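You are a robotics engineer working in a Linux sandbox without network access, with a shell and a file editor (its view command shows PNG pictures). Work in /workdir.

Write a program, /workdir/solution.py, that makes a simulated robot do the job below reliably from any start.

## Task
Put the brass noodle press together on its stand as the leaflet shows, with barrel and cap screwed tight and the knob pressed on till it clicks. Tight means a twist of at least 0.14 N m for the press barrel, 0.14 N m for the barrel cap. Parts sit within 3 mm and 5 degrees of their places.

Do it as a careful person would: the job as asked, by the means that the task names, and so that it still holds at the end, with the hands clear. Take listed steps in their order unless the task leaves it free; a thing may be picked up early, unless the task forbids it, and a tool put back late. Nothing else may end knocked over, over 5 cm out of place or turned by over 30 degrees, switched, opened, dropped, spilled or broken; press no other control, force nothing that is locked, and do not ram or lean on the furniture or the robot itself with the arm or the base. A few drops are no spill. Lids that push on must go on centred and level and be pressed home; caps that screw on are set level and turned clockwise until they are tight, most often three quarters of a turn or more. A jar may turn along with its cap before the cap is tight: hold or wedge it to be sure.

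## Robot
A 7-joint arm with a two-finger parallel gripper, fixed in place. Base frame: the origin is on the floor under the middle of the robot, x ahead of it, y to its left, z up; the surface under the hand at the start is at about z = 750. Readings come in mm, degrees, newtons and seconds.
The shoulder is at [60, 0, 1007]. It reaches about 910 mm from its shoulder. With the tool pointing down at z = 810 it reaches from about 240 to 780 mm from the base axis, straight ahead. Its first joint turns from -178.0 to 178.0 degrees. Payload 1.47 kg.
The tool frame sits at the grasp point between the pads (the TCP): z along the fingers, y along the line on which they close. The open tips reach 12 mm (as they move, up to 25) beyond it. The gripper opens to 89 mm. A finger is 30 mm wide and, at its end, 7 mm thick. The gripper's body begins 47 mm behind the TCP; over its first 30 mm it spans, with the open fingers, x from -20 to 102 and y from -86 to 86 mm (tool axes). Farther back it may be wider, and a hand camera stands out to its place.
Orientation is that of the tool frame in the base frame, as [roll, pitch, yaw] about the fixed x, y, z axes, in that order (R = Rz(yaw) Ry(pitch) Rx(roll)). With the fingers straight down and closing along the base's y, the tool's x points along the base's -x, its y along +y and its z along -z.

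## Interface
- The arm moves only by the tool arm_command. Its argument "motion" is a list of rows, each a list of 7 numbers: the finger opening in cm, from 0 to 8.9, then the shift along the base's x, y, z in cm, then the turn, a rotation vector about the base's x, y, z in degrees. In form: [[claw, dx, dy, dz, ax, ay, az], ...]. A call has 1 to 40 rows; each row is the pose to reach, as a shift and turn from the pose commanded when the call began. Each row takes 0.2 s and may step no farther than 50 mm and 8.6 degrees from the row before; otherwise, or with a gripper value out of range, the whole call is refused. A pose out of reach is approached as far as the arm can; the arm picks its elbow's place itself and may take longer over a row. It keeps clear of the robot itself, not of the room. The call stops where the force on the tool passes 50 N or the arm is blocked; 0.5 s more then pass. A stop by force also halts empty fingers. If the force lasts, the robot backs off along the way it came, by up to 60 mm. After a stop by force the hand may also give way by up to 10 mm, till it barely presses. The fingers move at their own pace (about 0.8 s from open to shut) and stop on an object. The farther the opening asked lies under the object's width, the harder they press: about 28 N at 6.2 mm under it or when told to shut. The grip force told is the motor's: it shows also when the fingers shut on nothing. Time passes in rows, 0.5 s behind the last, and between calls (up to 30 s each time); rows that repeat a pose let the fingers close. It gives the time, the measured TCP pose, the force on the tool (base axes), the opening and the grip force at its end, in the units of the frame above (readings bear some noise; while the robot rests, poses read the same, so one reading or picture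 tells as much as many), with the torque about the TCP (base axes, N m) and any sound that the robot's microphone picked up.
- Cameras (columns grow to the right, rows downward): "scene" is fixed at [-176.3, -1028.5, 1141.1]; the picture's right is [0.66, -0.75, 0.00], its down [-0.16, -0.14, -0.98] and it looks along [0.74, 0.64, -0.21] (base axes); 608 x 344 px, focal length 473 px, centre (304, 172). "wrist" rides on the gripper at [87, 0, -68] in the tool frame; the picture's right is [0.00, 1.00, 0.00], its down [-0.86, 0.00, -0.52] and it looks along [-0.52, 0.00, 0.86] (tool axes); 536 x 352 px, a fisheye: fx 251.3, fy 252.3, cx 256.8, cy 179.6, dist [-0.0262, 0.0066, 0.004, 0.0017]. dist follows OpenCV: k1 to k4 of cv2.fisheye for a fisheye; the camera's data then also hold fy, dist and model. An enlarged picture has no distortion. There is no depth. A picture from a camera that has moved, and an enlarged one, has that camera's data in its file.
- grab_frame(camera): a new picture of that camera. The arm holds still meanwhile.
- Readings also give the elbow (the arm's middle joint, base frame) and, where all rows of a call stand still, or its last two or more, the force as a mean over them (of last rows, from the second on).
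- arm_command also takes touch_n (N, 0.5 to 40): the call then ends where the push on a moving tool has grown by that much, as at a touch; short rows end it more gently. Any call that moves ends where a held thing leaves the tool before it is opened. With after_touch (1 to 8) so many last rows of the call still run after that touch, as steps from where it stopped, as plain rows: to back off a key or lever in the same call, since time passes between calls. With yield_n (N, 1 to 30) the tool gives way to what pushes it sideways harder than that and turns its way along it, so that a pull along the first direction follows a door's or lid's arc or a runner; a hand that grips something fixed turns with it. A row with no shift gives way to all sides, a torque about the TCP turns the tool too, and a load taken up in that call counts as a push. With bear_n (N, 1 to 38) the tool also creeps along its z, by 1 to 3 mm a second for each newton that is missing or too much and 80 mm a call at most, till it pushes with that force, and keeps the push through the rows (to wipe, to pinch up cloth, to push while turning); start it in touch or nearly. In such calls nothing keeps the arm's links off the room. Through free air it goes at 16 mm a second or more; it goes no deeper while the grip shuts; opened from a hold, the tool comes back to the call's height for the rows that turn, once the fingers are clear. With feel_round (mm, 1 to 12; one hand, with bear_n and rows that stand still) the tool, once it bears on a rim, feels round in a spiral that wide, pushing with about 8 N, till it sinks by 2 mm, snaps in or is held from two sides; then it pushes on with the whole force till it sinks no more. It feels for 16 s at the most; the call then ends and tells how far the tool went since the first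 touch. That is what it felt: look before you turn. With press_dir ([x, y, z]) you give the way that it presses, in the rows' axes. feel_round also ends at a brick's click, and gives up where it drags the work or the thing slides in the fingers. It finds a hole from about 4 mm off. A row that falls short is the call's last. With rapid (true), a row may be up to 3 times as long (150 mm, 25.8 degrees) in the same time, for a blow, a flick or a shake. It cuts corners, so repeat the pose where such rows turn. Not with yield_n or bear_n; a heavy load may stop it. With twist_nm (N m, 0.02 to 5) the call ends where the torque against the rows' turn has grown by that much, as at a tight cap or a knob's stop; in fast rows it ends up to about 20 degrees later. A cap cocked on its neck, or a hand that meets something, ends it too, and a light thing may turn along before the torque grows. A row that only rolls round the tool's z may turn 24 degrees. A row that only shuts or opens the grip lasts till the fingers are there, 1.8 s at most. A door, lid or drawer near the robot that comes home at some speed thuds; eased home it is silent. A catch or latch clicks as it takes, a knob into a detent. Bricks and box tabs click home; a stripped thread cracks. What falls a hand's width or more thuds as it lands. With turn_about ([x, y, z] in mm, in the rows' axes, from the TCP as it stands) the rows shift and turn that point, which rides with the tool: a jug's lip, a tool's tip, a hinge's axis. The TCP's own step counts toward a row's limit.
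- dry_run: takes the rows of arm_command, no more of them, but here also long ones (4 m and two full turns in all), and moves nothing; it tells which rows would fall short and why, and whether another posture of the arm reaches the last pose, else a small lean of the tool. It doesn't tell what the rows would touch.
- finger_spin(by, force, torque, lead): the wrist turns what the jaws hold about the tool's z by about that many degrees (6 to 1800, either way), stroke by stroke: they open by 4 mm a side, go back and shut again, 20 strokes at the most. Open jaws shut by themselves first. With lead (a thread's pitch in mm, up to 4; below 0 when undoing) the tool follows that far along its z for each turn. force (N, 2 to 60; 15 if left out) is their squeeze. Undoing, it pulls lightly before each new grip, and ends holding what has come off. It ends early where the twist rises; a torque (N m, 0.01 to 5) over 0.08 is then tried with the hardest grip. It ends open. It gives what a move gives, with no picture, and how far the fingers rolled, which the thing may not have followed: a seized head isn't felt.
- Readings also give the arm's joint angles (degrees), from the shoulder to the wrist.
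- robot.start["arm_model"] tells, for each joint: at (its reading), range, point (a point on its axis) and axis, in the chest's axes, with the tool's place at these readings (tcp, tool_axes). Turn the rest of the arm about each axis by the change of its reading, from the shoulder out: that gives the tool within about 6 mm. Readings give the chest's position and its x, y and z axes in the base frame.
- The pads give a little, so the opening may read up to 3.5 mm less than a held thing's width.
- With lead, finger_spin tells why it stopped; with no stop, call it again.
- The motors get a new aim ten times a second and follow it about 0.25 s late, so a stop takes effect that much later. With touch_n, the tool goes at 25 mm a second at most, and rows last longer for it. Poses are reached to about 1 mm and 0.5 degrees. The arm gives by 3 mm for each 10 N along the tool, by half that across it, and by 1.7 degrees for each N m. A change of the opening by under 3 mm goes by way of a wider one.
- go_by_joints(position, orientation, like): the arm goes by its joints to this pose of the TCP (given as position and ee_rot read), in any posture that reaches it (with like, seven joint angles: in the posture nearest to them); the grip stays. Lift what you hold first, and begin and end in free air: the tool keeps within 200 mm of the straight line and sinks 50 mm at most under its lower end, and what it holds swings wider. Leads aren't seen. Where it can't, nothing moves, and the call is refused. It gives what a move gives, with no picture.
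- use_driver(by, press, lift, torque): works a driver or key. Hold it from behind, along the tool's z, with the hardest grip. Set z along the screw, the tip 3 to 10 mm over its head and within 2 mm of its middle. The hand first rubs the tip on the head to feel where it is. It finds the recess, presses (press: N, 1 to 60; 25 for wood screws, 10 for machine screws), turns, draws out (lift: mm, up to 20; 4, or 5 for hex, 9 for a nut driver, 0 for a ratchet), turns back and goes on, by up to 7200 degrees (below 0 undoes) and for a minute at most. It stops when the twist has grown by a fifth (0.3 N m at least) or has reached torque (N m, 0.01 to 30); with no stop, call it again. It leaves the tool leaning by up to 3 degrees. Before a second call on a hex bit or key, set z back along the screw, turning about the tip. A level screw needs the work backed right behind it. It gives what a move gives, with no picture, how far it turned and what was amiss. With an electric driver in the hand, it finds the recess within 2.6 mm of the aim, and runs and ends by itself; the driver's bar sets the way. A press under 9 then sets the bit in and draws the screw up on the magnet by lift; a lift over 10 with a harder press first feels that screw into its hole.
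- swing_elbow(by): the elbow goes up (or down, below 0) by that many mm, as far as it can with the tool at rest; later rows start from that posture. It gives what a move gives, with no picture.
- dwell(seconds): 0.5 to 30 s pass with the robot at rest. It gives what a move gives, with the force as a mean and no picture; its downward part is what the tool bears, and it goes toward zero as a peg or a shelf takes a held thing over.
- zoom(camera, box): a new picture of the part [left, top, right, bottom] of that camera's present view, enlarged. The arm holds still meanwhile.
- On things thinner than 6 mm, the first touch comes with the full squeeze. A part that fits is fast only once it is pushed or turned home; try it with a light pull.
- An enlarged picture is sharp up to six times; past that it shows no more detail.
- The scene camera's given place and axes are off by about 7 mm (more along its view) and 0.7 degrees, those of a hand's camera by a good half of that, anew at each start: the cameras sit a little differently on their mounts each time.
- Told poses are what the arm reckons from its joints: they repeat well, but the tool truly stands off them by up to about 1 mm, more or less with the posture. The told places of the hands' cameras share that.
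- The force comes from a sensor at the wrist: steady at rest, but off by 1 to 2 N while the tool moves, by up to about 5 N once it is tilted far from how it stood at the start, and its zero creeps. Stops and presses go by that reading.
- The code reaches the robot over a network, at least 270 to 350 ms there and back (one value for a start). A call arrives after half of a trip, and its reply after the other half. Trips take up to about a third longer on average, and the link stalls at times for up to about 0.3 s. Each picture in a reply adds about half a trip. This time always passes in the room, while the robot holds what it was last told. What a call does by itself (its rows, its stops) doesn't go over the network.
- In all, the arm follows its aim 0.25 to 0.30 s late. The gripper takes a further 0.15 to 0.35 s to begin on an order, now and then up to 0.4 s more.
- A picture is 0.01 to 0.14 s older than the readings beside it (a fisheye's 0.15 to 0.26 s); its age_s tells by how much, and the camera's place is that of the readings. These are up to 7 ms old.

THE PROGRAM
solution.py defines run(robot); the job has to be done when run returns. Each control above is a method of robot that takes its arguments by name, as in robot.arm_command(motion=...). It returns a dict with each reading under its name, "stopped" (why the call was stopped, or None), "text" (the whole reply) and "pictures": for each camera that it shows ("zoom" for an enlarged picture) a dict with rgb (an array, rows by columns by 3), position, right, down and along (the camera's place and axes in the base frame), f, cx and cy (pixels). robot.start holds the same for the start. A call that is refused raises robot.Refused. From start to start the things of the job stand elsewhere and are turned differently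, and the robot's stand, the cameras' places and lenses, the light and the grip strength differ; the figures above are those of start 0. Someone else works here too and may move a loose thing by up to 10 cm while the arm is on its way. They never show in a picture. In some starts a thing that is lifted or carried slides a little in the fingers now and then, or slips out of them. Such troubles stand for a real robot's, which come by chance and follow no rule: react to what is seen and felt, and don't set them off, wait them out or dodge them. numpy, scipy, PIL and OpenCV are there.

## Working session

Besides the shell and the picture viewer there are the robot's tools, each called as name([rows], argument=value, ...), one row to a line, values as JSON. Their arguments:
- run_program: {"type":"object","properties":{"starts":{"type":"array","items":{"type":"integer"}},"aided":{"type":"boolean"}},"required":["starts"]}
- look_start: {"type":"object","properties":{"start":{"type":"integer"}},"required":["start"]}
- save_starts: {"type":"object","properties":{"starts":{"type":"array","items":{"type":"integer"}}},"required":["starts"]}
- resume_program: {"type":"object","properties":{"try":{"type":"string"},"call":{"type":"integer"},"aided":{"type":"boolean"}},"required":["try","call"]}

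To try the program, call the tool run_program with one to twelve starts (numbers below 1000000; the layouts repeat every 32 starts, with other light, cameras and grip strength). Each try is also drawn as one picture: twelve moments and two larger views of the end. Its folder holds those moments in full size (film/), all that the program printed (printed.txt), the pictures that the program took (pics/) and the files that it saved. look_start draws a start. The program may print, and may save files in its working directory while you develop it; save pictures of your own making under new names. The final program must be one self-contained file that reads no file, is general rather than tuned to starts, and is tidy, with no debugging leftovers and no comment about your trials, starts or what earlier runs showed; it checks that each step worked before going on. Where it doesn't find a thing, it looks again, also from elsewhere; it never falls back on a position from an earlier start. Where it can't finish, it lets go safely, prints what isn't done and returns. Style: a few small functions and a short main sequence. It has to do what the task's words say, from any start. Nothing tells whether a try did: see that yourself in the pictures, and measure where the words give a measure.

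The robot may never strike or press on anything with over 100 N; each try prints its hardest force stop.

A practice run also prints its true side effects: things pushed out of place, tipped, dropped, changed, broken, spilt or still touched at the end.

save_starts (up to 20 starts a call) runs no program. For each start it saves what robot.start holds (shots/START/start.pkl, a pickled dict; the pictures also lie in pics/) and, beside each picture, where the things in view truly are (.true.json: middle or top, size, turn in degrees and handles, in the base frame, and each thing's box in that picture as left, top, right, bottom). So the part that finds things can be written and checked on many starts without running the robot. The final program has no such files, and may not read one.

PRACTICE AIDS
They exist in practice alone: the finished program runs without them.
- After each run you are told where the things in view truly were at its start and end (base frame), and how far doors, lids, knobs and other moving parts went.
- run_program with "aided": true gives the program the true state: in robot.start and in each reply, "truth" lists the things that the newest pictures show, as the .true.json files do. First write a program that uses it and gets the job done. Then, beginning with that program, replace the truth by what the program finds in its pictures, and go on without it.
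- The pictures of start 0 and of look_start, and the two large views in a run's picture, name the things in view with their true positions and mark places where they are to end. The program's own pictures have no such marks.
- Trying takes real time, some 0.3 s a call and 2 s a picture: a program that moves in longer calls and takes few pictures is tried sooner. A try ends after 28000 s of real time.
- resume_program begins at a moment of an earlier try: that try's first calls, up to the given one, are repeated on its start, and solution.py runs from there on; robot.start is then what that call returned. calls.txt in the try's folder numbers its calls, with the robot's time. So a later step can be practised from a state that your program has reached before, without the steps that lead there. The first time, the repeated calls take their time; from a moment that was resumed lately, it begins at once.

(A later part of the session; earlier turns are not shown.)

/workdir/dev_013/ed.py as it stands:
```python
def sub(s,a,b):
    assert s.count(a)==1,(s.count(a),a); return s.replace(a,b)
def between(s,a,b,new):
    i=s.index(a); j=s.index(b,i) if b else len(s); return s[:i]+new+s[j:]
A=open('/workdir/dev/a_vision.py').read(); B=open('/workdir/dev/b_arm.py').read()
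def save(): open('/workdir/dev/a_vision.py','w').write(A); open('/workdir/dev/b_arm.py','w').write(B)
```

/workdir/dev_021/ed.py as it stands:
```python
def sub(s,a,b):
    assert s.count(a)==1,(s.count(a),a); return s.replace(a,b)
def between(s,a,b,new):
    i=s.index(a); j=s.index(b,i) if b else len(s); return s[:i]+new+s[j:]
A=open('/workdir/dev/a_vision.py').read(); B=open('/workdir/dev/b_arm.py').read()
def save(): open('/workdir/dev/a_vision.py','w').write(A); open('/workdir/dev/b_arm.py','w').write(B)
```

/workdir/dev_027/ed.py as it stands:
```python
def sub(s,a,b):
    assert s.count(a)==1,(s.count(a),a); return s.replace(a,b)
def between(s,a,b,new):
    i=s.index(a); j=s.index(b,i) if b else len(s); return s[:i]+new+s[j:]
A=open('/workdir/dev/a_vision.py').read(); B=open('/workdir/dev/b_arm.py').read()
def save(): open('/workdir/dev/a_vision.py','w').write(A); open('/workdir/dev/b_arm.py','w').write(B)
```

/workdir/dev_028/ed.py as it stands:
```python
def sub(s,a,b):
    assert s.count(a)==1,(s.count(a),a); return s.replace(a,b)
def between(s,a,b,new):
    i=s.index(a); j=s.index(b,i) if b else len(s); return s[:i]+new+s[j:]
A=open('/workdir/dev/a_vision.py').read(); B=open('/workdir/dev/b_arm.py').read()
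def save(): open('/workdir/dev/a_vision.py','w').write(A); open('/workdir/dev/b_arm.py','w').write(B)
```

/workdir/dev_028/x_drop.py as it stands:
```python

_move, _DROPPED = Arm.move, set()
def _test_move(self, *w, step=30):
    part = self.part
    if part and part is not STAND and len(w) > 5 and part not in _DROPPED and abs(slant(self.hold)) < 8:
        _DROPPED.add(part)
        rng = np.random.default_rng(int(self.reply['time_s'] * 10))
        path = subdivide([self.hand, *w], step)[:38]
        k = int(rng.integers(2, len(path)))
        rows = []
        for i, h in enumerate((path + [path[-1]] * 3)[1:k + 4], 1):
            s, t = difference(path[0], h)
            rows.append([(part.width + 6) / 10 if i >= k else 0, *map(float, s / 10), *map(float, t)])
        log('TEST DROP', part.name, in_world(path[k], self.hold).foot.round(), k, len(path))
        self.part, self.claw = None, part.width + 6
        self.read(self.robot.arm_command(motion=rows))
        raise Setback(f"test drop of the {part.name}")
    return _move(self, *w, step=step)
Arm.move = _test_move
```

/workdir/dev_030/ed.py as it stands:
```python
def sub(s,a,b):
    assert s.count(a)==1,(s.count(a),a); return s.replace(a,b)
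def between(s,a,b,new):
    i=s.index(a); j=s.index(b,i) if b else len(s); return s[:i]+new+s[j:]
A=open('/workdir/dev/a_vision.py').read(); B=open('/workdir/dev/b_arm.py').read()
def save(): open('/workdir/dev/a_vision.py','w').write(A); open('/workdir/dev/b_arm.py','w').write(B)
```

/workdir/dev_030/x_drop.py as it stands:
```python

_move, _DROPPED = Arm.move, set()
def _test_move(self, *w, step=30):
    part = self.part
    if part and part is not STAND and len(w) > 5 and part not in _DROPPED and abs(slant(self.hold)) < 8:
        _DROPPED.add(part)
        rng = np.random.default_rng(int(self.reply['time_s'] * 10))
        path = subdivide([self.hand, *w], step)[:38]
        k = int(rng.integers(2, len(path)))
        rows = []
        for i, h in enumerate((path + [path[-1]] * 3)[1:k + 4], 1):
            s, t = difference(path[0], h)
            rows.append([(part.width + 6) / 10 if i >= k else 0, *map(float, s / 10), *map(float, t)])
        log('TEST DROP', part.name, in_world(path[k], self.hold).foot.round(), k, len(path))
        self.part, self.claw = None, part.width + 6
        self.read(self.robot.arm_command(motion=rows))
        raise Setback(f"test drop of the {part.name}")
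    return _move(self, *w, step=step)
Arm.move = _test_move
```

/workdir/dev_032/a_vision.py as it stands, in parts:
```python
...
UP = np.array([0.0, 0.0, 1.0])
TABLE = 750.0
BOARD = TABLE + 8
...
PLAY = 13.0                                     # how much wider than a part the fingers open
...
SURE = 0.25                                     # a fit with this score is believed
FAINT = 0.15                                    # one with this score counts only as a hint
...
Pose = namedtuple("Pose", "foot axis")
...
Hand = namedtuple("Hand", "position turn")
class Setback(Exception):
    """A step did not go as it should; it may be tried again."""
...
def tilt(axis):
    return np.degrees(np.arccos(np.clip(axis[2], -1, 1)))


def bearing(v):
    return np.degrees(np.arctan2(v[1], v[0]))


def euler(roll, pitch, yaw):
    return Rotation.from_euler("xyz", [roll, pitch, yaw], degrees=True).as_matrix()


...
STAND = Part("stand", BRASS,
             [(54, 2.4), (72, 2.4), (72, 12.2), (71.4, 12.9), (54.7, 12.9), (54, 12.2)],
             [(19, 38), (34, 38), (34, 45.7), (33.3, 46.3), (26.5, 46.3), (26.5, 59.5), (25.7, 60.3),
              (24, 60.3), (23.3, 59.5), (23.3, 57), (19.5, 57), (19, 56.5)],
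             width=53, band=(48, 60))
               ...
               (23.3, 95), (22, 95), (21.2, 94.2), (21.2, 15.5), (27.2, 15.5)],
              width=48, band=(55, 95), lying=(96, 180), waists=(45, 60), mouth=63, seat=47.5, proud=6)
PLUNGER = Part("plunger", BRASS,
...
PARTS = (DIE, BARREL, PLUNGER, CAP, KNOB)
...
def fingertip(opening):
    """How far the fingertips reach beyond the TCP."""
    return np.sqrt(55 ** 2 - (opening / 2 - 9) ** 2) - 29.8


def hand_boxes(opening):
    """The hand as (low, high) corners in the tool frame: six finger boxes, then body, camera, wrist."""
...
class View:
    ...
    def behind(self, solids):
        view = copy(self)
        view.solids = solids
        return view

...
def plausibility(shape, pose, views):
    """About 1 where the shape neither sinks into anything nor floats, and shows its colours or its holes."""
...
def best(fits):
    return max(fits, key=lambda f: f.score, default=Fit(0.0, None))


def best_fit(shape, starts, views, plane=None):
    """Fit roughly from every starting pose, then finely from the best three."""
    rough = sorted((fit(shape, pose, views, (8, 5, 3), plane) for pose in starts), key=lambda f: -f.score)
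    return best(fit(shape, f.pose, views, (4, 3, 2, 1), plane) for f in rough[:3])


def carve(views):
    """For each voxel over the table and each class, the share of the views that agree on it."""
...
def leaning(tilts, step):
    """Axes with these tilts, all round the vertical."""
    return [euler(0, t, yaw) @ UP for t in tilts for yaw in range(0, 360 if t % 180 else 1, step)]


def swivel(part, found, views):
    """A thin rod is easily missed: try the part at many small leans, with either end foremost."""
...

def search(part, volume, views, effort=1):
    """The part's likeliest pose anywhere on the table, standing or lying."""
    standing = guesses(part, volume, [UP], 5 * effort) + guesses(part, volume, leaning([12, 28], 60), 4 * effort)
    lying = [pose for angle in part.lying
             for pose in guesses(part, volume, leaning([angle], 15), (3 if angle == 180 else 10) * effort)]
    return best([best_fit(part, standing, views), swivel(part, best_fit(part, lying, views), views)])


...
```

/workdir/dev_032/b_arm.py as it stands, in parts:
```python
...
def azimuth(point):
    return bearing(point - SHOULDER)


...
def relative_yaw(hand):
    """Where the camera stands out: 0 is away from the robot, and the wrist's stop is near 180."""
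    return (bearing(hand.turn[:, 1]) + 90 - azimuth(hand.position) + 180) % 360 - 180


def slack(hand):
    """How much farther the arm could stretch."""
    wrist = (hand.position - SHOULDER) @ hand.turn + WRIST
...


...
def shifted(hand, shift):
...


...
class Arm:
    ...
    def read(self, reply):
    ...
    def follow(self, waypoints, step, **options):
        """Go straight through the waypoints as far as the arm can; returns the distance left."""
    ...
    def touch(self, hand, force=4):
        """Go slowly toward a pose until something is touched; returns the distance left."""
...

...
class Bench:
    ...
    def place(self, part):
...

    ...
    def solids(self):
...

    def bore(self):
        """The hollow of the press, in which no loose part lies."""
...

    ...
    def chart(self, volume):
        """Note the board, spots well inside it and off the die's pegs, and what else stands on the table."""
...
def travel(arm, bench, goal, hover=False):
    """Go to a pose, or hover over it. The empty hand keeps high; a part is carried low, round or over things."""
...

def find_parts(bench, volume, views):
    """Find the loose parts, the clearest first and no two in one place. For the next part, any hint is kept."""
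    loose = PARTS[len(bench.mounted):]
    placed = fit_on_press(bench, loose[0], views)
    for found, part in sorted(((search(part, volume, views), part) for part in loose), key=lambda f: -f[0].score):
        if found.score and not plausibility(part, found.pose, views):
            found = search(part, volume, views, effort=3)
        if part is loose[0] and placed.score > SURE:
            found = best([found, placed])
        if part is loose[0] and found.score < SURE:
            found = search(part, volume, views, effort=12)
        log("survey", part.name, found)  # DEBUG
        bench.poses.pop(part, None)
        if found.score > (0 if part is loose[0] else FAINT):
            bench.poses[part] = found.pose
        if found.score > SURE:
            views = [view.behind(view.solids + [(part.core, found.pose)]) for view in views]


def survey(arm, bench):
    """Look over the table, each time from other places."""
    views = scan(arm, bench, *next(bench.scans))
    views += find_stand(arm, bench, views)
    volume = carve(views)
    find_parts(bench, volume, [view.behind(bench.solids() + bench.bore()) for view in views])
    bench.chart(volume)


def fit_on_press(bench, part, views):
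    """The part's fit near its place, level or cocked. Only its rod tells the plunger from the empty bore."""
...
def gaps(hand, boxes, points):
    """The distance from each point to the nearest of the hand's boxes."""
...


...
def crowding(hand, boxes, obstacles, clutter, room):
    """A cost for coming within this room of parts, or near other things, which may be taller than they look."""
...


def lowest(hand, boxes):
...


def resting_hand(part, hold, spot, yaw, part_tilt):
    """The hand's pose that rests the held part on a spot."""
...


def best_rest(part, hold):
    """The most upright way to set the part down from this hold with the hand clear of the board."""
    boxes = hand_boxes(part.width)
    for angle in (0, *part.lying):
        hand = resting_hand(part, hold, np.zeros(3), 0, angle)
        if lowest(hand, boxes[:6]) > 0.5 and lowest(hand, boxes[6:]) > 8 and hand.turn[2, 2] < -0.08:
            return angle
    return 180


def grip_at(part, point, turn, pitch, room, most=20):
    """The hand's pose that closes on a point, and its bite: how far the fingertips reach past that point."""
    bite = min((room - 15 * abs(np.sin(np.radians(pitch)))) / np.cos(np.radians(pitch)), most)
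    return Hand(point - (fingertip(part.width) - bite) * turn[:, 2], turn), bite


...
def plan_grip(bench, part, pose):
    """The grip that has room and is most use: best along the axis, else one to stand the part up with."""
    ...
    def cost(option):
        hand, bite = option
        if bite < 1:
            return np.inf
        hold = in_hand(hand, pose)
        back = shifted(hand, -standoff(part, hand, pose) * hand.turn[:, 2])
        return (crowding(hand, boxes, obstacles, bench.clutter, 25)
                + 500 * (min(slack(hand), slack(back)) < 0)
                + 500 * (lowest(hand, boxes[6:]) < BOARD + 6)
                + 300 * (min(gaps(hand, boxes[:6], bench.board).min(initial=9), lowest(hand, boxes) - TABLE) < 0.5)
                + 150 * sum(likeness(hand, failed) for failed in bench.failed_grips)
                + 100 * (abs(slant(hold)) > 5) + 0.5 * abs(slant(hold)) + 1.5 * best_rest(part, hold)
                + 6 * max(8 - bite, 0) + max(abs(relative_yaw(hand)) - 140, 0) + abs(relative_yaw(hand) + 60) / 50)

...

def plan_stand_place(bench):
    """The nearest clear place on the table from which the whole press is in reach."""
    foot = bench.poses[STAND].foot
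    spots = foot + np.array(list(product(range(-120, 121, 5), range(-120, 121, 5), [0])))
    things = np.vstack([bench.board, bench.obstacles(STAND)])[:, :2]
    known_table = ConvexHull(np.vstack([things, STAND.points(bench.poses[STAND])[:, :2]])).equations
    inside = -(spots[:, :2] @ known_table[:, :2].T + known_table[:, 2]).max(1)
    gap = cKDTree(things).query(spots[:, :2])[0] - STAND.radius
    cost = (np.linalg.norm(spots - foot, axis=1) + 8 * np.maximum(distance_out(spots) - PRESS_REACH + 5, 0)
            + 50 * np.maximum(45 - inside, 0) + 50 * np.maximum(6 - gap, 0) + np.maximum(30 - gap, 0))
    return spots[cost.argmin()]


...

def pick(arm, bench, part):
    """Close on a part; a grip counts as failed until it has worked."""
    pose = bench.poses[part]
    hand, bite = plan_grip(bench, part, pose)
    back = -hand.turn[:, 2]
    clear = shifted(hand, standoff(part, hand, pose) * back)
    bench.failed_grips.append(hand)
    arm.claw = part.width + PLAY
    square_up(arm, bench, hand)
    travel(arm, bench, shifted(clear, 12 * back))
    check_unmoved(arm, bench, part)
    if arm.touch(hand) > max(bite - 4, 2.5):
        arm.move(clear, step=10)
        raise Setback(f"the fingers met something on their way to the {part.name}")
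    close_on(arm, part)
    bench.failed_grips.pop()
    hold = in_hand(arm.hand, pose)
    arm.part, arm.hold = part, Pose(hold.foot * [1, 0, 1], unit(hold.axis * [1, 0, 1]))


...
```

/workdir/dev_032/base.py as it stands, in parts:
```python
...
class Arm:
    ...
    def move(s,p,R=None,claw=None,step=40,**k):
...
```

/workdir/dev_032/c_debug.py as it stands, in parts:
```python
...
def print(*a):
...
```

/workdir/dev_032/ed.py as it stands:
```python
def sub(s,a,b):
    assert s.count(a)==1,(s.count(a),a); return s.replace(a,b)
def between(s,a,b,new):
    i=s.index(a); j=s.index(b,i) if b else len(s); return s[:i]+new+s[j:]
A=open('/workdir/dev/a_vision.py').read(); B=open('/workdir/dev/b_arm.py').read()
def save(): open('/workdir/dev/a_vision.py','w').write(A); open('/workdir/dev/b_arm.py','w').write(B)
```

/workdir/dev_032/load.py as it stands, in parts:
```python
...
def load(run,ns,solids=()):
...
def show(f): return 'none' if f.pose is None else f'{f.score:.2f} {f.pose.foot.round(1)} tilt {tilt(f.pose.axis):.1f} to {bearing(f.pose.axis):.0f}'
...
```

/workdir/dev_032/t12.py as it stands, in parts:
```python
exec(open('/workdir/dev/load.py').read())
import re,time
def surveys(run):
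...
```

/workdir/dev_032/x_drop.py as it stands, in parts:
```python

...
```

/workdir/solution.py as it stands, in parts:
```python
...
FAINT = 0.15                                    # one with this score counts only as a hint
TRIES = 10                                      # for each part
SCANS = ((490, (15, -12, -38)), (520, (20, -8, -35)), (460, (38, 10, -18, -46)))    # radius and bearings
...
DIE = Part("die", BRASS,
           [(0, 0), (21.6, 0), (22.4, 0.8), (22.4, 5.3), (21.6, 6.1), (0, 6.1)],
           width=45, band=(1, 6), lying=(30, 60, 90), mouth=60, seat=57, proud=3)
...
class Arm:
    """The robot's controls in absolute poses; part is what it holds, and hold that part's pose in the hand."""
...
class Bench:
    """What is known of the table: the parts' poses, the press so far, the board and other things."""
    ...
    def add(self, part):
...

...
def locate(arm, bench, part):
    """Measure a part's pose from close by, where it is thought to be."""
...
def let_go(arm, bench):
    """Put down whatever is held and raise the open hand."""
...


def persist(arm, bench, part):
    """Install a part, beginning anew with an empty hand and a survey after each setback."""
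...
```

```bash
cd /workdir && python3 - <<'EOF'
exec(open('dev/ed.py').read())
B=between(B,'def best_rest(part, hold):','def grip_at(','''def best_rest(part, hold):
    """The most upright way to set the part down from this hold with the hand clear of the board."""
    boxes = hand_boxes(part.width)

    def shortfall(angle):
        hand = resting_hand(part, hold, np.zeros(3), 0, angle)
        return max(0.5 - lowest(hand, boxes[:6]), 8 - lowest(hand, boxes[6:]), 8 + 100 * hand.turn[2, 2], 0)

    return min((0, *part.lying), key=shortfall)


''')
B=sub(B,'''        return (crowding(hand, boxes, obstacles, bench.clutter, 25)
                + 500 * (min(slack(hand), slack(back)) < 0)
                + 500 * (lowest(hand, boxes[6:]) < BOARD + 6)
                + 300 * (min(gaps(hand, boxes[:6], bench.board).min(initial=9), lowest(hand, boxes) - TABLE) < 0.5)
''','''        tips, to_board = lowest(hand, boxes), gaps(hand, boxes[:6], bench.board).min(initial=12)
        return (crowding(hand, boxes, obstacles, bench.clutter, 25)
                + 500 * (min(slack(hand), slack(back)) < 0)
                + 500 * (lowest(hand, boxes[6:]) < BOARD + 6)
                + 300 * (min(to_board, tips - TABLE) < 0.5) + 3 * (12 - to_board) * (tips < BOARD)
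''')
B=sub(B,'''def plan_stand_place(bench):''','''def plan_drag(bench, part):
    """The shut hand's pose on top of a part, and the shift that takes the part to the most room."""
    points, obstacles = part.points(bench.poses[part]), bench.obstacles(part)
    things = np.vstack([obstacles, bench.clutter, bench.board])
    things = cKDTree(things[things[:, 2] > points[:, 2].min() + 4])
    top = np.r_[points[:, :2].mean(0), points[:, 2].max() + fingertip(0)]

    def cost(shift):
        distances = [things.query(points + share * shift)[0] for share in (0.25, 0.5, 1)]
        return np.exp(-np.array(distances) / 8).sum() + 0.02 * np.linalg.norm(top + shift - bench.board.mean(0))

    hands = [Hand(top, euler(180, 0, azimuth(top) + side)) for side in range(-120, 121, 30)]
    return (min(hands, key=lambda hand: crowding(hand, hand_boxes(0), obstacles, bench.clutter, 50)),
            min(40 * np.array(leaning([90], 10)), key=cost))


def plan_stand_place(bench):''')
B=sub(B,'''def pick(arm, bench, part):
    """Close on a part; a grip counts as failed until it has worked."""
''','''def drag_clear(arm, bench, part):
    """Bear on a part that the fingers cannot get round, and slide it into the open."""
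    hand, shift = plan_drag(bench, part)
    arm.claw = 0
    travel(arm, bench, shifted(hand, 10 * UP))
    arm.touch(shifted(hand, -20 * UP))
    if arm.touched:
        arm.follow([shifted(arm.hand, shift)], step=2, bear_n=14)
    arm.follow([shifted(arm.hand, 40 * UP)], step=15)


def pick(arm, bench, part):
    """Close on a part; a grip counts as failed until it has worked."""
''')
B=sub(B,'''        arm.move(clear, step=10)
        raise Setback(f"the fingers met''','''        arm.move(clear, step=10)
        tried = sum(np.linalg.norm(failed.position - hand.position) < 50 for failed in bench.failed_grips)
        if tried > 1 and part is not STAND and part.points(pose)[:, 2].min() < BOARD + 12:
            drag_clear(arm, bench, part)
        raise Setback(f"the fingers met''')
B=between(B,'def find_parts(bench, volume, views):','def survey(','''def find_parts(bench, volume, views):
    """Find the loose parts, the clearest first and no two in one place. For the next part, any hint is kept."""
    loose = PARTS[len(bench.mounted):]
    placed = fit_on_press(bench, loose[0], views)
    fits = {part: search(part, volume, views, last_seen=bench.poses.pop(part, None)) for part in loose}
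    for part, found in sorted(fits.items(), key=lambda item: -item[1].score):
        if found.score and not plausibility(part, found.pose, views):
            found = search(part, volume, views, effort=3)
        if part is loose[0] and placed.score > SURE:
            found = best([found, placed])
        if part is loose[0] and found.score < 1.5 * SURE:
            found = best([found, search(part, volume, views, effort=12)])
        log("survey", part.name, found)  # DEBUG
        if found.score > (0 if part is loose[0] else FAINT):
            bench.poses[part] = found.pose
        if found.score > SURE:
            views = [view.behind(view.solids + [(part.core, found.pose)]) for view in views]


''')
A=sub(A,'''def search(part, volume, views, effort=1):
    """The part's likeliest pose anywhere on the table, standing or lying."""
''','''def search(part, volume, views, effort=1, last_seen=None):
    """The part's likeliest pose anywhere on the table: standing, lying, or as it was last seen."""
''')
A=sub(A,'''    return best([best_fit(part, standing, views), swivel(part, best_fit(part, lying, views), views)])''',
'''    return best(swivel(part, best_fit(part, starts, views), views)
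                for starts in (standing, lying, [last_seen] if last_seen else []))''')
A=sub(A,"waists=(45, 60), mouth=63","waists=(45, 60, 78), mouth=63")
save()
EOF
cat > dev/t14.py <<'EOF'
# offline: redo survey k of a debug run, then plan grip + drag for the next part.  t14.py RUN:k,k
import sys; args=sys.argv[1:]; sys.argv=sys.argv[:1]
exec(open('/workdir/dev/t12.py').read().replace("exec(open('/workdir/dev/load.py').read())","""exec(open('/workdir/dev/load.py').read().replace("if '# DEBUG' not in l","if '# DEBUG' not in l or 'log(\\"grip\\"' in l or 'log(\\"survey\\"' in l"))"""))
def log(*a,**k): print('  ',*[show(x) if isinstance(x,Fit) else x for x in a],flush=True)
for arg in args:
    run,ks=arg.split(':'); S=list(surveys(run))
    for k in ks.split(','):
        T,b,ns,old=S[int(k)]; print(run,T); t=time.time()
        V=load(run,ns[1:]); vol=carve(V); find_parts(b,vol,[v.behind(b.solids()+b.bore()) for v in V]); b.chart(vol); print('   took',round(time.time()-t))
        part=PARTS[len(b.mounted)]
        if tilt(b.poses[part].axis)<4: b.poses[part]=Pose(np.r_[b.poses[part].foot[:2],750],UP)
        for _ in range(3):
            h,bite=plan_grip(b,part,b.poses[part]); b.failed_grips.append(h); print('      at',h.position.round(),'abs yaw',round(bearing(h.turn[:,1])+90),'board gap',gaps(h,hand_boxes(part.width+PLAY)[:6],b.board).min().round(1))
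        h,s=plan_drag(b,part); print('   drag',h.position.round(),round(relative_yaw(h)),s.round())
EOF
python3 dev/t14.py 032_start205:1,2,3 > /tmp/a.txt 2>&1 & python3 dev/t14.py 032_start146:2,3,5 > /tmp/b.txt 2>&1; wait; cat /tmp/a.txt /tmp/b.txt
```

```text
032_start205 221.0
   survey die 0.60 [ 508.5 -172.8  751. ] tilt 2.9 to -109
   survey plunger 0.59 [ 637.8 -178.1  770.5] tilt 97.4 to -90
   survey cap 0.55 [486.7  -8.9 759.6] tilt 1.0 to 48
   survey barrel 0.50 [ 731.5 -221.3  750.5] tilt 0.3 to -100
   survey knob 0.49 [559.  237.7 784.5] tilt 178.6 to -59
   took 41
   grip die cost 41 bite 2.5 yaw -69 slant 0 rest 0
      at [ 508. -173.  775.] abs yaw 270 board gap 9.8
   grip die cost 191 bite 2.5 yaw -69 slant 0 rest 0
      at [ 508. -173.  775.] abs yaw 270 board gap 9.8
   grip die cost 328 bite 2.5 yaw -84 slant 0 rest 0
      at [ 508. -173.  775.] abs yaw 255 board gap 1.0
   drag [ 508. -173.  781.] -30 [-26. -31.   0.]
032_start205 385.0
   survey plunger 0.62 [ 637.4 -178.5  770.7] tilt 97.0 to -91
   survey die 0.59 [ 508.3 -172.8  750.5] tilt 2.0 to -103
   survey cap 0.53 [486.2  -8.5 759.2] tilt 2.6 to -49
   survey barrel 0.51 [ 731.9 -221.6  749.5] tilt 0.4 to -118
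   survey knob 0.47 [559.6 237.6 783.4] tilt 178.7 to 174
   took 47
   grip die cost 40 bite 2.5 yaw -69 slant 0 rest 0
      at [ 508. -173.  775.] abs yaw 270 board gap 9.8
   grip die cost 190 bite 2.5 yaw -69 slant 0 rest 0
      at [ 508. -173.  775.] abs yaw 270 board gap 9.8
   grip die cost 329 bite 2.5 yaw -84 slant 0 rest 0
      at [ 508. -173.  775.] abs yaw 255 board gap 0.9
   drag [ 508. -173.  781.] 90 [-26. -31.   0.]
032_start205 524.0
   survey die 0.60 [ 508.5 -172.9  750.8] tilt 4.1 to -119
   survey plunger 0.58 [ 637.9 -178.7  770.9] tilt 97.3 to -91
   survey cap 0.53 [487.   -9.3 759.2] tilt 1.8 to 85
   survey barrel 0.53 [ 731.2 -221.8  750.8] tilt 0.2 to 142
   survey knob 0.50 [559.5 237.7 783.4] tilt 179.4 to -43
   took 40
   grip die cost 45 bite 2.5 yaw 111 slant 0 rest 0
      at [ 508. -174.  775.] abs yaw 90 board gap 10.3
   grip die cost 195 bite 2.5 yaw 111 slant 0 rest 0
      at [ 508. -174.  775.] abs yaw 90 board gap 10.3
   grip die cost 332 bite 2.5 yaw 96 slant 0 rest 0
      at [ 508. -174.  775.] abs yaw 75 board gap 1.3
   drag [ 508. -173.  783.] -30 [-26. -31.   0.]
032_start146 480.0
   survey plunger 0.57 [472.1 -12.9 759.1] tilt 0.1 to 35
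   survey cap 0.54 [ 543.3 -270.5  755.6] tilt 10.5 to -81
   survey knob 0.47 [588.1  -9.2 757.1] tilt 1.8 to 120
   survey barrel 0.52 [ 511.4 -326.7  782.2] tilt 96.2 to 7
   took 130
   grip barrel cost 602 bite 10 yaw 39 slant -71 rest 0
      at [ 561. -321.  789.] abs yaw 7 board gap 31.3
   grip barrel cost 633 bite 9.2 yaw 37 slant -76 rest 0
      at [ 593. -317.  787.] abs yaw 7 board gap 22.5
   grip barrel cost 728 bite 20 yaw 40 slant -81 rest 0
      at [ 557. -321.  780.] abs yaw 7 board gap 28.0
   drag [ 554. -322.  838.] 30 [-39.  -7.   0.]
032_start146 626.0
   survey plunger 0.58 [471.8 -12.6 759.5] tilt 0.3 to 31
   survey cap 0.54 [ 543.6 -270.6  755.8] tilt 10.0 to -86
   survey knob 0.45 [587.1  -8.3 757. ] tilt 1.3 to 8
   survey barrel 0.52 [ 511.4 -326.5  781.8] tilt 95.5 to 7
   took 113
   grip barrel cost 597 bite 10 yaw 39 slant -70 rest 0
      at [ 561. -321.  789.] abs yaw 7 board gap 31.1
   grip barrel cost 626 bite 9.8 yaw 38 slant -75 rest 0
      at [ 593. -317.  787.] abs yaw 7 board gap 22.1
   grip barrel cost 724 bite 20 yaw 40 slant -80 rest 0
      at [ 557. -321.  780.] abs yaw 7 board gap 27.8
   drag [ 554. -321.  837.] 30 [-39.  -7.   0.]
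032_start146 890.0
   survey plunger 0.58 [472.2 -12.8 759.4] tilt 0.3 to 66
   survey cap 0.54 [ 543.3 -270.5  756.2] tilt 10.4 to -80
   survey knob 0.46 [587.3  -8.8 757.6] tilt 1.3 to 38
   survey barrel 0.50 [ 511.3 -326.8  782.5] tilt 95.9 to 7
   took 132
   grip barrel cost 600 bite 10 yaw 40 slant -71 rest 0
      at [ 561. -321.  790.] abs yaw 7 board gap 31.6
   grip barrel cost 630 bite 10 yaw 38 slant -76 rest 0
      at [ 593. -317.  787.] abs yaw 7 board gap 22.3
   grip barrel cost 728 bite 20 yaw 40 slant -81 rest 0
      at [ 557. -321.  781.] abs yaw 7 board gap 28.3
   drag [ 554. -322.  838.] 30 [-39.  -7.   0.]
```

```bash
cd /workdir && python3 - <<'EOF'
exec(open('dev/ed.py').read())
A=sub(A,"waists=(45, 60, 78), mouth=63","waists=(45, 60), mouth=63")
save()
EOF
cat > dev/x_resume.py <<'EOF'

TRIES = 5
def _run(robot):
    r = robot.dwell(seconds=0.5); g = robot.grab_frame(camera="wrist")
    robot.start = dict(r, pictures=g["pictures"])
    arm, bench = Arm(robot), Bench()
    k = 0 if r["time_s"] < 300 else 1
    if k: bench.poses[STAND] = Pose(np.array([568., -411, 750]), UP)
    for p in PARTS[:k]: bench.poses[p] = None; bench.add(p)
    let_go(arm, bench); survey(arm, bench)
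    if not k:
        locate(arm, bench, DIE); drag_clear(arm, bench, DIE); let_go(arm, bench); survey(arm, bench)
    log('result', persist(arm, bench, PARTS[k]))
    let_go(arm, bench)
EOF
./build.sh dev/x_resume.py
awk '{print}' runs/032_start146/calls.txt | cut -c1-100 | awk 'NR>=125 && NR<=150'; cut -c1-100 runs/032_start205/calls.txt | sed -n 50,66p
```

```text
1328 solution.py
125 336.6 s arm_command
126 340.0 s arm_command
127 340.3 s zoom
128 344.9 s arm_command
129 345.3 s zoom
130 349.7 s arm_command
131 350.0 s zoom
132 353.6 s arm_command
133 353.9 s zoom
134 358.1 s arm_command
135 358.4 s zoom
136 362.7 s arm_command
137 363.0 s zoom
138 369.2 s arm_command
139 370.7 s go_by_joints
140 374.5 s arm_command
141 374.8 s zoom
142 379.1 s arm_command
143 381.5 s arm_command
144 384.4 s arm_command
145 386.0 s arm_command
146 387.1 s arm_command
147 391.9 s arm_command
148 394.9 s arm_command
149 396.7 s go_by_joints
150 398.4 s arm_command
50 136.4 s arm_command
51 139.5 s arm_command
52 141.4 s arm_command
53 143.3 s arm_command
54 148.2 s arm_command
55 149.9 s arm_command
56 151.4 s go_by_joints
57 153.1 s arm_command
58 153.4 s zoom
59 158.4 s arm_command
60 158.7 s zoom
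61 163.4 s arm_command
62 163.6 s zoom
63 167.3 s arm_command
64 168.8 s go_by_joints
65 170.7 s arm_command
66 171.1 s zoom
```

resume_program(try="032_start146", call=146)

```text
start 146: the program ran to its end; ended at 1188 s after 296 calls; force stops 0; side effects: none; picture: runs/033_start146/film.png
truly, at the start (base frame, mm): press stand middle [619.0, -447.0, 780.0], turned -112.0 degrees; noodle die middle [480.0, -192.0, 769.0], turned -93.0 degrees; plunger middle [621.0, -329.0, 769.0], turned 8.0 degrees; press barrel middle [457.0, -280.0, 802.0], turned 11.0 degrees; barrel cap middle [544.0, -273.0, 766.0], turned -109.0 degrees; wooden knob middle [588.0, -8.0, 775.0], turned -175.0 degrees
truly, at the end (base frame, mm): press stand middle [569.0, -411.0, 780.0], turned -113.0 degrees; noodle die middle [569.0, -412.0, 810.0], turned 116.0 degrees; plunger middle [473.0, -13.0, 817.0], turned -80.0 degrees; press barrel middle [473.0, -154.0, 787.0], turned 158.0 degrees; barrel cap middle [543.0, -270.0, 767.0], turned -110.0 degrees; wooden knob middle [588.0, -8.0, 775.0], turned -175.0 degrees; press board middle [539.0, -94.0, 758.0], turned -93.0 degrees; teaspoon middle [695.0, -70.0, 757.0], turned -84.0 degrees; tumbler middle [730.0, -205.0, 796.0], turned -90.0 degrees; bread crumb middle [798.0, -353.0, 752.0], turned 60.0 degrees; mug middle [865.0, -225.0, 797.0], turned 110.0 degrees
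Setback: the fingers met something on their way to the barrel.
Setback: the fingers met something on their way to the barrel.
Setback: the barrel slipped out of the fingers.
Setback: the fingers met something on their way to the barrel.
Setback: the barrel slipped out of the fingers.
```

resume_program(try="032_start205", call=53)

```text
start 205: the program ran to its end; ended at 453 s after 117 calls; force stops 0; side effects: none; picture: runs/034_start205/film.png
truly, at the start (base frame, mm): press stand middle [520.0, -313.0, 780.0], turned 37.0 degrees; noodle die middle [499.0, -92.0, 769.0], turned -88.0 degrees; plunger middle [638.0, -237.0, 763.0], turned 35.0 degrees; press barrel middle [732.0, -223.0, 797.0], turned -37.0 degrees; barrel cap middle [488.0, -10.0, 769.0], turned -82.0 degrees; wooden knob middle [560.0, 237.0, 767.0], turned -145.0 degrees; press board middle [551.0, 10.0, 758.0], turned -88.0 degrees
truly, at the end (base frame, mm): press stand middle [520.0, -313.0, 780.0], turned 37.0 degrees; noodle die middle [520.0, -314.0, 810.0], turned -127.0 degrees; plunger middle [638.0, -237.0, 763.0], turned 35.0 degrees; press barrel middle [732.0, -223.0, 797.0], turned -37.0 degrees; barrel cap middle [488.0, -10.0, 769.0], turned -82.0 degrees; wooden knob middle [560.0, 237.0, 767.0], turned -145.0 degrees; tumbler middle [730.0, -105.0, 796.0], turned -90.0 degrees; press board middle [551.0, 10.0, 758.0], turned -88.0 degrees; teaspoon middle [695.0, 30.0, 757.0], turned -84.0 degrees; leaflet middle [832.0, -502.0, 883.0], turned -85.0 degrees; mug middle [865.0, -125.0, 797.0], turned 110.0 degrees
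```

```bash
cd /workdir; grep -v "stops so far" runs/033_start146/log.txt | grep -v "survey \(cap\|knob\|plun\)" | cut -c1-220; echo; grep -v "stops so far" runs/034_start205/log.txt | grep -v "survey \(cap\|knob\|plun\|barr\)" | cut -c1-220; grep -B8 -A1 "left the tool" runs/033_start146/trace.txt | cut -c1-260
```

```text
467 stand 0.52 [ 568.5 -411.2  750. ] tilt 0.0 to 70 [-0.23 -2.11  9.72] [ 0.14  0.14 -0.43]
467 survey barrel 0.51 [ 511.3 -326.7  782.2] tilt 95.6 to 7
508 locate barrel 0.55 [ 511.4 -327.   782.6] tilt 96.5 to 7 #14
508 grip barrel cost 598 bite 10 yaw 40 slant -71 rest 0
521 last look barrel 0.58 [ 511.4 -326.9  782.7] tilt 96.5 to 7 #17
527 >>> Setback: the fingers met something on their way to the barrel.
609 stand 0.55 [ 568.6 -411.3  750. ] tilt 0.0 to -148 [-0.3  -2.7   9.66] [ 0.07  0.17 -0.45]
609 survey barrel 0.50 [ 511.4 -327.   782.3] tilt 95.7 to 7
651 locate barrel 0.55 [ 511.5 -326.8  783. ] tilt 96.6 to 7 #32
651 grip barrel cost 692 bite 20 yaw 39 slant -82 rest 0
665 last look barrel 0.56 [ 511.8 -326.8  782.7] tilt 96.6 to 7 #35
683 >>> Setback: the fingers met something on their way to the barrel.
779 stand 0.55 [ 568.5 -411.2  750. ] tilt 0.0 to 27 [-0.58 -2.34  9.63] [ 0.13  0.16 -0.39]
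779 survey barrel 0.51 [ 477.2 -324.2  781.7] tilt 92.9 to 3
820 locate barrel 0.47 [ 477.2 -324.2  781.4] tilt 92.8 to 2 #53
820 grip barrel cost 612 bite 20 yaw 37 slant -63 rest 0
833 last look barrel 0.63 [ 477.3 -323.8  781. ] tilt 92.8 to 2 #56
843    ! stopped in row 8: the held thing left the tool; the commanded pose is now the measured one
843 >>> Setback: the barrel slipped out of the fingers.
921 stand 0.55 [ 568.4 -411.4  750. ] tilt 0.0 to -18 [-0.55 -2.59  9.52] [ 0.1   0.19 -0.4 ]
921 survey barrel 0.53 [ 503.2 -332.3  782.7] tilt 95.9 to 12
963 locate barrel 0.54 [ 503.2 -332.3  783.5] tilt 96.6 to 12 #71
963 grip barrel cost 731 bite 20 yaw 46 slant -67 rest 0
978 last look barrel 0.57 [ 503.3 -331.9  783.3] tilt 96.6 to 12 #74
996 >>> Setback: the fingers met something on their way to the barrel.
1078 stand 0.55 [ 568.5 -411.4  750. ] tilt 0.0 to 131 [-0.39 -2.55  9.72] [ 0.09  0.15 -0.3 ]
1078 survey barrel 0.49 [ 467.  -331.   782.5] tilt 95.4 to 7
1120 locate barrel 0.53 [ 467.  -331.1  782.7] tilt 95.7 to 7 #89
1120 grip barrel cost 342 bite 10 yaw -137 slant 121 rest 96
1130 last look barrel 0.71 [ 466.9 -330.9  782.6] tilt 95.7 to 7 #92
1146 set down [ 475. -165.  800.] 1.1
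1163 locate barrel 0.53 [ 436.5 -186.5  791.4] tilt 96.7 to 44 #93
1163 grip barrel cost 145 bite 10 yaw 64 slant -67 rest 0
1174 last look barrel 0.56 [ 436.5 -186.1  790.8] tilt 96.7 to 44 #96
1184    ! stopped in row 8: the held thing left the tool; the commanded pose is now the measured one
1184 >>> Setback: the barrel slipped out of the fingers.
1184 result False

225 stand 0.53 [ 519.2 -312.4  750. ] tilt 0.0 to -79 [-1.65  2.76  5.72] [-0.11  0.51 -0.14]
225 survey die 0.61 [ 508.2 -172.8  750.8] tilt 3.0 to -120
267 locate die 0.66 [ 508.2 -173.2  750.2] tilt 0.2 to -45 #14
364 stand 0.54 [ 519.3 -312.4  750. ] tilt 0.0 to -92 [-0.97  2.72  5.8 ] [-0.14  0.38 -0.14]
364 survey die 0.58 [ 483.7 -205.   750.5] tilt 1.0 to -179
406 locate die 0.64 [ 483.5 -204.9  750.1] tilt 0.5 to -68 #31
406 offset die [-35.8 107.6 -57. ] 0.4
406 grip die cost 34 bite 2.5 yaw -49 slant 0 rest 0
419 last look die 0.76 [ 483.5 -205.4  750. ] tilt 0.0 to -85 #34
427 press 0.63 [ 518.9 -313.1  750. ] tilt 0.0 to -92 #35
427 hold die 0.66 [-0.9  0.  28.8] tilt 178.8 to -0 was [-1.   0.  24.4] 0.58 #36
427    taken [-0.9  0.  28.8] -0.1
432 insert die proud -1.3 True
448 press 0.52 [ 519.1 -312.1  750. ] tilt 0.0 to -92 #37
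448 locate die 0.61 [ 519.1 -313.   806.9] tilt 1.1 to 137 #37
448 offset die [ 0.  -0.9 -0.3] 0.3
448 result True
811.2 [474.1, -345.2, 964.9] [179.8, 0.0, -154.5] F [0.3, -0.6, -0.3] M [0.11, 0.05, 0.0] o 88.8 0.1 J [-3, 17, -42, 100, 13, 67, 106] []
815.7 [568.8, -353.0, 965.3] [179.9, -0.2, -34.5] F [0.0, -0.8, -0.4] M [0.11, 0.0, 0.0] o 88.8 0.1 J [-21, 31, -19, 76, 10, 74, -6] []
820.2 [528.4, -266.2, 964.7] [-179.9, 0.4, 85.0] F [0.4, -0.5, -0.3] M [0.09, 0.07, -0.01] o 88.8 0.0 J [-27, 13, -2, 101, 0, 66, -115] []
826.8 [450.4, -271.5, 1100.6] [180.0, -0.1, 2.2] F [0.4, -0.5, -0.3] M [0.09, 0.08, 0.0] o 60.8 0.0 J [-25, 0, -10, 95, 0, 85, -37] []
828.2 [512.2, -314.1, 1099.8] [-179.9, 0.2, 2.2] F [0.6, -0.4, -0.8] M [0.07, 0.1, 0.0] o 60.8 0.1 J [-34, 16, -1, 75, 0, 90, -37] []
832.6 [561.0, -321.1, 848.7] [180.0, 29.7, 2.4] F [0.3, -0.9, -0.2] M [0.11, 0.06, -0.06] o 60.8 0.0 J [-24, 60, -5, 46, -10, 101, -30] []
837.8 [530.0, -322.0, 794.0] [-179.9, 29.8, 2.5] F [-0.2, -0.4, 0.5] M [0.11, 0.11, -0.01] o 60.8 0.3 J [-25, 53, -5, 66, -11, 87, -28] ["stopped in row 19: the force on the tool changed by as much as was asked; the commanded pose now lies on the row's line, a
840.2 [530.9, -321.7, 795.0] [-179.8, 30.2, 2.4] F [-0.2, 2.2, 4.2] M [0.25, 0.31, -0.11] o 47.2 27.7 J [-25, 54, -5, 64, -11, 88, -28] []
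843.0 [531.9, -321.4, 874.4] [179.8, 3.0, 2.0] F [1.1, -0.8, -0.1] M [0.14, 0.12, 0.0] o 0.0 22.0 J [-32, 26, -2, 97, -1, 59, -35] ['stopped in row 8: the held thing left the tool; the commanded pose is now the measured one']
844.6 [531.2, -321.9, 873.8] [179.8, 3.2, 1.9] F [0.2, -0.3, -0.3] M [0.06, 0.04, 0.0] o 12.8 0.1 J [-32, 26, -2, 97, -2, 59, -35] []
--
1153.4 [438.5, -192.4, 964.5] [-180.0, -0.2, -140.8] F [0.3, -0.2, -0.3] M [0.03, 0.06, 0.0] o 88.8 0.0 J [-27, -8, 0, 126, 0, 62, 114] []
1158.1 [525.9, -178.7, 964.9] [179.9, 0.2, -21.1] F [0.5, -0.4, -0.4] M [0.07, 0.08, 0.01] o 88.8 0.1 J [-22, 6, 1, 110, 0, 64, 0] []
1162.6 [469.5, -109.9, 964.9] [-180.0, 0.2, 99.4] F [0.5, -0.5, -0.3] M [0.07, 0.08, 0.0] o 88.8 0.1 J [-17, -8, 2, 126, 0, 62, -114] []
1168.3 [506.8, -162.4, 1100.3] [-179.9, -0.4, 44.2] F [0.2, -0.4, -0.5] M [0.07, 0.04, 0.01] o 60.8 0.0 J [-20, 0, 0, 95, 0, 85, -64] []
1169.8 [577.7, -188.2, 1100.1] [-180.0, 0.1, 44.3] F [0.3, -0.4, -0.7] M [0.06, 0.04, 0.0] o 60.8 0.1 J [-20, 16, 0, 75, 0, 89, -64] []
1174.2 [495.1, -128.3, 852.5] [179.9, 30.0, 44.4] F [0.7, 0.1, -0.3] M [-0.03, 0.1, -0.03] o 60.8 0.0 J [-9, 20, 4, 112, -25, 71, -37] []
1178.9 [472.9, -151.0, 797.2] [179.9, 29.9, 44.4] F [0.7, -0.2, -0.5] M [-0.01, 0.12, -0.03] o 60.8 0.1 J [-11, 22, 2, 118, -28, 61, -35] []
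1181.1 [473.1, -150.8, 797.4] [179.9, 29.9, 44.4] F [0.2, -0.1, -0.2] M [0.07, 0.0, -0.1] o 47.2 28.2 J [-11, 22, 2, 118, -28, 61, -35] []
1183.8 [474.1, -150.8, 863.3] [-179.8, 3.0, 44.9] F [-0.4, -0.1, -0.7] M [0.03, 0.0, 0.01] o 0.0 19.2 J [-20, 4, 2, 130, -4, 47, -61] ['stopped in row 8: the held thing left the tool; the commanded pose is now the measured one']
1185.9 [474.1, -150.6, 863.3] [-179.9, 3.1, 44.9] F [0.2, -0.3, -0.4] M [0.05, 0.05, -0.01] o 12.8 0.0 J [-20, 4, 2, 130, -4, 47, -61] []
```

```bash
cd /workdir && for f in runs/*/log.txt; do grep -v "stops so far" $f | grep -A3 -E "grip barrel .*slant -?([4-9][0-9]|1[0-9][0-9])" | grep -v "last look" | cut -c1-130 | sed "s|^|$(basename $(dirname $f)) |"; done | grep -v "032_start146\|033_" | grep -v " stand \| --" | head -80
```

```text
010_start2 535 grip barrel cost 167 bite 10 yaw -84 slant -66 rest 0
010_start2 570 set down [601. -20. 823.] 20.2
010_start2 594 locate barrel 0.56 [597.8 -11.5 758. ] tilt 0.1 to 127 #71
016_start32 444 grip barrel cost 626 bite 10 yaw -176 slant -70 rest 0
016_start32 487 set down [ 472. -183.  823.] 2.5
016_start32 505 locate barrel 0.49 [ 477.2 -168.5  759.1] tilt 0.1 to 2 #66
016_start33 451 grip barrel cost 139 bite 10 yaw -139 slant -69 rest 0
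016_start33 494 set down [ 544. -167.  823.] 5.5
016_start33 511 locate barrel 0.48 [ 550.8 -149.5  757.8] tilt 0.1 to 59 #66
016_start39 445 grip barrel cost 139 bite 10 yaw -93 slant -61 rest 0
016_start39 486 set down [429. 103. 824.] 0.1
016_start39 503 locate barrel 0.58 [432.3  89.6 757.9] tilt 0.2 to 138 #66
016_start41 488 grip barrel cost 140 bite 10 yaw -138 slant -72 rest 0
016_start41 531 set down [550. -93. 822.] 1.6
016_start41 548 locate barrel 0.45 [551.  -79.9 758.3] tilt 0.4 to 6 #72
023_start104 494 grip barrel cost 131 bite 10 yaw 126 slant -55 rest 0
023_start104 526 set down [483. -51. 825.] 0.8
023_start104 544 locate barrel 0.55 [483.8 -41.  758.6] tilt 0.2 to 156 #66
023_start110 498 grip barrel cost 284 bite 20 yaw -71 slant 80 rest 96
023_start110 524 set down [425.  13. 790.] -0.2
023_start110 540 locate barrel 0.46 [406.6 -27.8 791.3] tilt 96.4 to 66 #66
023_start110 540 grip barrel cost 138 bite 10 yaw 63 slant -66 rest 0
023_start110 572 set down [429.  24. 808.] -0.1
023_start110 590 locate barrel 0.53 [423.6  10.6 758.5] tilt 0.3 to 120 #70
028_start140 321 grip barrel cost 157 bite 10 yaw 24 slant -81 rest 0
028_start140 352 set down [554.  37. 805.] 0.6
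028_start140 371 locate barrel 0.59 [548.3  47.6 757.8] tilt 0.1 to 143 #45
```

```bash
cd /workdir && for f in runs/0[12][0-9]_*/trace.txt runs/03*/trace.txt; do grep -B1 "left the tool" $f | grep -v "^--" | awk -v r=$(basename $(dirname $f)) '{ if (NR%2==1) {t=$1; z=$4; o=$0; sub(/.* o /,"",o); sub(/ J.*/,"",o)} else { s=$0; sub(/.*stopped in row /,"",s); sub(/:.*/,"",s); print r, "t",t,"dt",$1-t,"z",z,$4,"open",o,"row",s} }'; done
```

```text
010_start10 t 127.4 dt 2.3 z 790.8] 893.1] open 44.8 28.2 row 7
010_start10 t 882.8 dt 3.7 z 794.2] 981.9] open 41.6 27.8 row 15
010_start12 t 125.6 dt 4.8 z 790.7] 916.2] open 44.3 27.1 row 18
010_start2 t 245.2 dt 2.1 z 790.8] 917.0] open 44.5 28.0 row 7
010_start2 t 398.1 dt 4.1 z 837.2] 969.9] open 48.0 28.2 row 16
010_start3 t 439.0 dt 2.3 z 868.5] 1009.6] open 14.0 28.2 row 8
011_start10 t 397.9 dt 4.8 z 868.8] 1015.1] open 14.0 28.0 row 19
011_start10 t 612.7 dt 2.3 z 780.9] 804.4] open 56.8 27.6 row 7
011_start10 t 1007.0 dt 4.1 z 794.5] 926.5] open 41.6 27.2 row 17
011_start2 t 252.1 dt 2.8 z 834.9] 879.0] open 46.8 27.5 row 8
011_start2 t 380.0 dt 3 z 835.4] 953.3] open 48.0 28.2 row 8
011_start3 t 93.7 dt 3.5 z 823.5] 832.0] open 53.6 27.8 row 10
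011_start7 t 98.8 dt 4.6 z 790.0] 846.8] open 44.5 28.2 row 19
012_start3 t 452.9 dt 2.3 z 869.5] 917.4] open 13.5 28.1 row 8
013_start36 t 351.7 dt 2.2 z 860.9] 954.8] open 14.0 25.8 row 7
013_start36 t 531.6 dt 3 z 782.0] 876.5] open 56.4 25.6 row 11
016_start43 t 554.2 dt 4.7 z 902.2] 855.1] open 46.7 25.3 row 13
016_start47 t 261.6 dt 2.1 z 774.9] 844.0] open 44.4 27.4 row 7
020_start67 t 569.6 dt 3 z 783.6] 841.1] open 56.0 26.7 row 10
020_start71 t 144.8 dt 4.5 z 791.2] 833.2] open 44.5 27.3 row 18
023_start104 t 562.6 dt 3.6 z 836.9] 902.4] open 48.0 27.8 row 14
024_start100 t 433.7 dt 2 z 788.4] 848.0] open 44.1 27.4 row 6
028_start131 t 267.2 dt 3.6 z 790.1] 820.3] open 44.5 27.4 row 14
028_start131 t 438.1 dt 0.9 z 841.4] 842.1] open 44.5 27.8 row 1
028_start140 t 195.4 dt 3.5 z 831.1] 902.4] open 47.7 28.1 row 12
031_start171 t 492.8 dt 2.3 z 780.4] 807.4] open 56.2 27.5 row 7
031_start173 t 135.8 dt 2.8 z 790.9] 846.1] open 44.5 27.4 row 10
031_start173 t 345.5 dt 2.9 z 832.5] 963.2] open 47.5 28.0 row 7
031_start173 t 810.1 dt 2.3 z 783.0] 802.8] open 56.5 28.1 row 8
031_start173 t 943.6 dt 3.2 z 783.9] 875.5] open 56.8 28.0 row 12
031_start52 t 500.2 dt 2.7 z 780.1] 820.2] open 56.1 27.7 row 9
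031_start59 t 486.1 dt 2.9 z 783.6] 803.3] open 56.8 28.3 row 10
032_start116 t 139.8 dt 2.4 z 790.6] 811.3] open 44.9 28.1 row 7
032_start116 t 805.1 dt 2.2 z 780.1] 820.3] open 56.9 28.4 row 7
032_start116 t 1139.8 dt 5.2 z 793.1] 923.9] open 41.2 28.0 row 20
032_start146 t 381.5 dt 2.9 z 831.7] 902.9] open 47.2 27.9 row 11
032_start193 t 381.8 dt 3.1 z 780.7] 832.5] open 13.7 28.1 row 9
032_start204 t 140.3 dt 4 z 791.5] 823.2] open 44.5 26.3 row 15
032_start205 t 136.4 dt 3.1 z 790.5] 847.1] open 44.5 27.4 row 10
032_start84 t 139.2 dt 2.3 z 790.6] 819.0] open 44.9 27.9 row 8
032_start84 t 283.8 dt 2.9 z 791.1] 811.8] open 44.9 27.3 row 11
032_start84 t 445.0 dt 2.5 z 783.6] 828.6] open 44.9 27.1 row 8
033_start146 t 840.2 dt 2.8 z 795.0] 874.4] open 47.2 27.7 row 8
033_start146 t 1181.1 dt 2.7 z 797.4] 863.3] open 47.2 28.2 row 8
```

```bash
cd /workdir && python3 - <<'EOF'
exec(open('dev/ed.py').read())
A=sub(A,"TRIES = 10 ","TRIES = 14 ")
B=sub(B,"min(40 * np.array(leaning([90], 10)), key=cost)","min(50 * np.array(leaning([90], 10)), key=cost)")
save()
EOF
sed -i '1a TRIES = 7' dev/x_drop.py; head -3 dev/x_drop.py; ./build.sh dev/x_drop.py
```

```text
TRIES = 7
_move, _DROPPED = Arm.move, set()
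1334 solution.py
```

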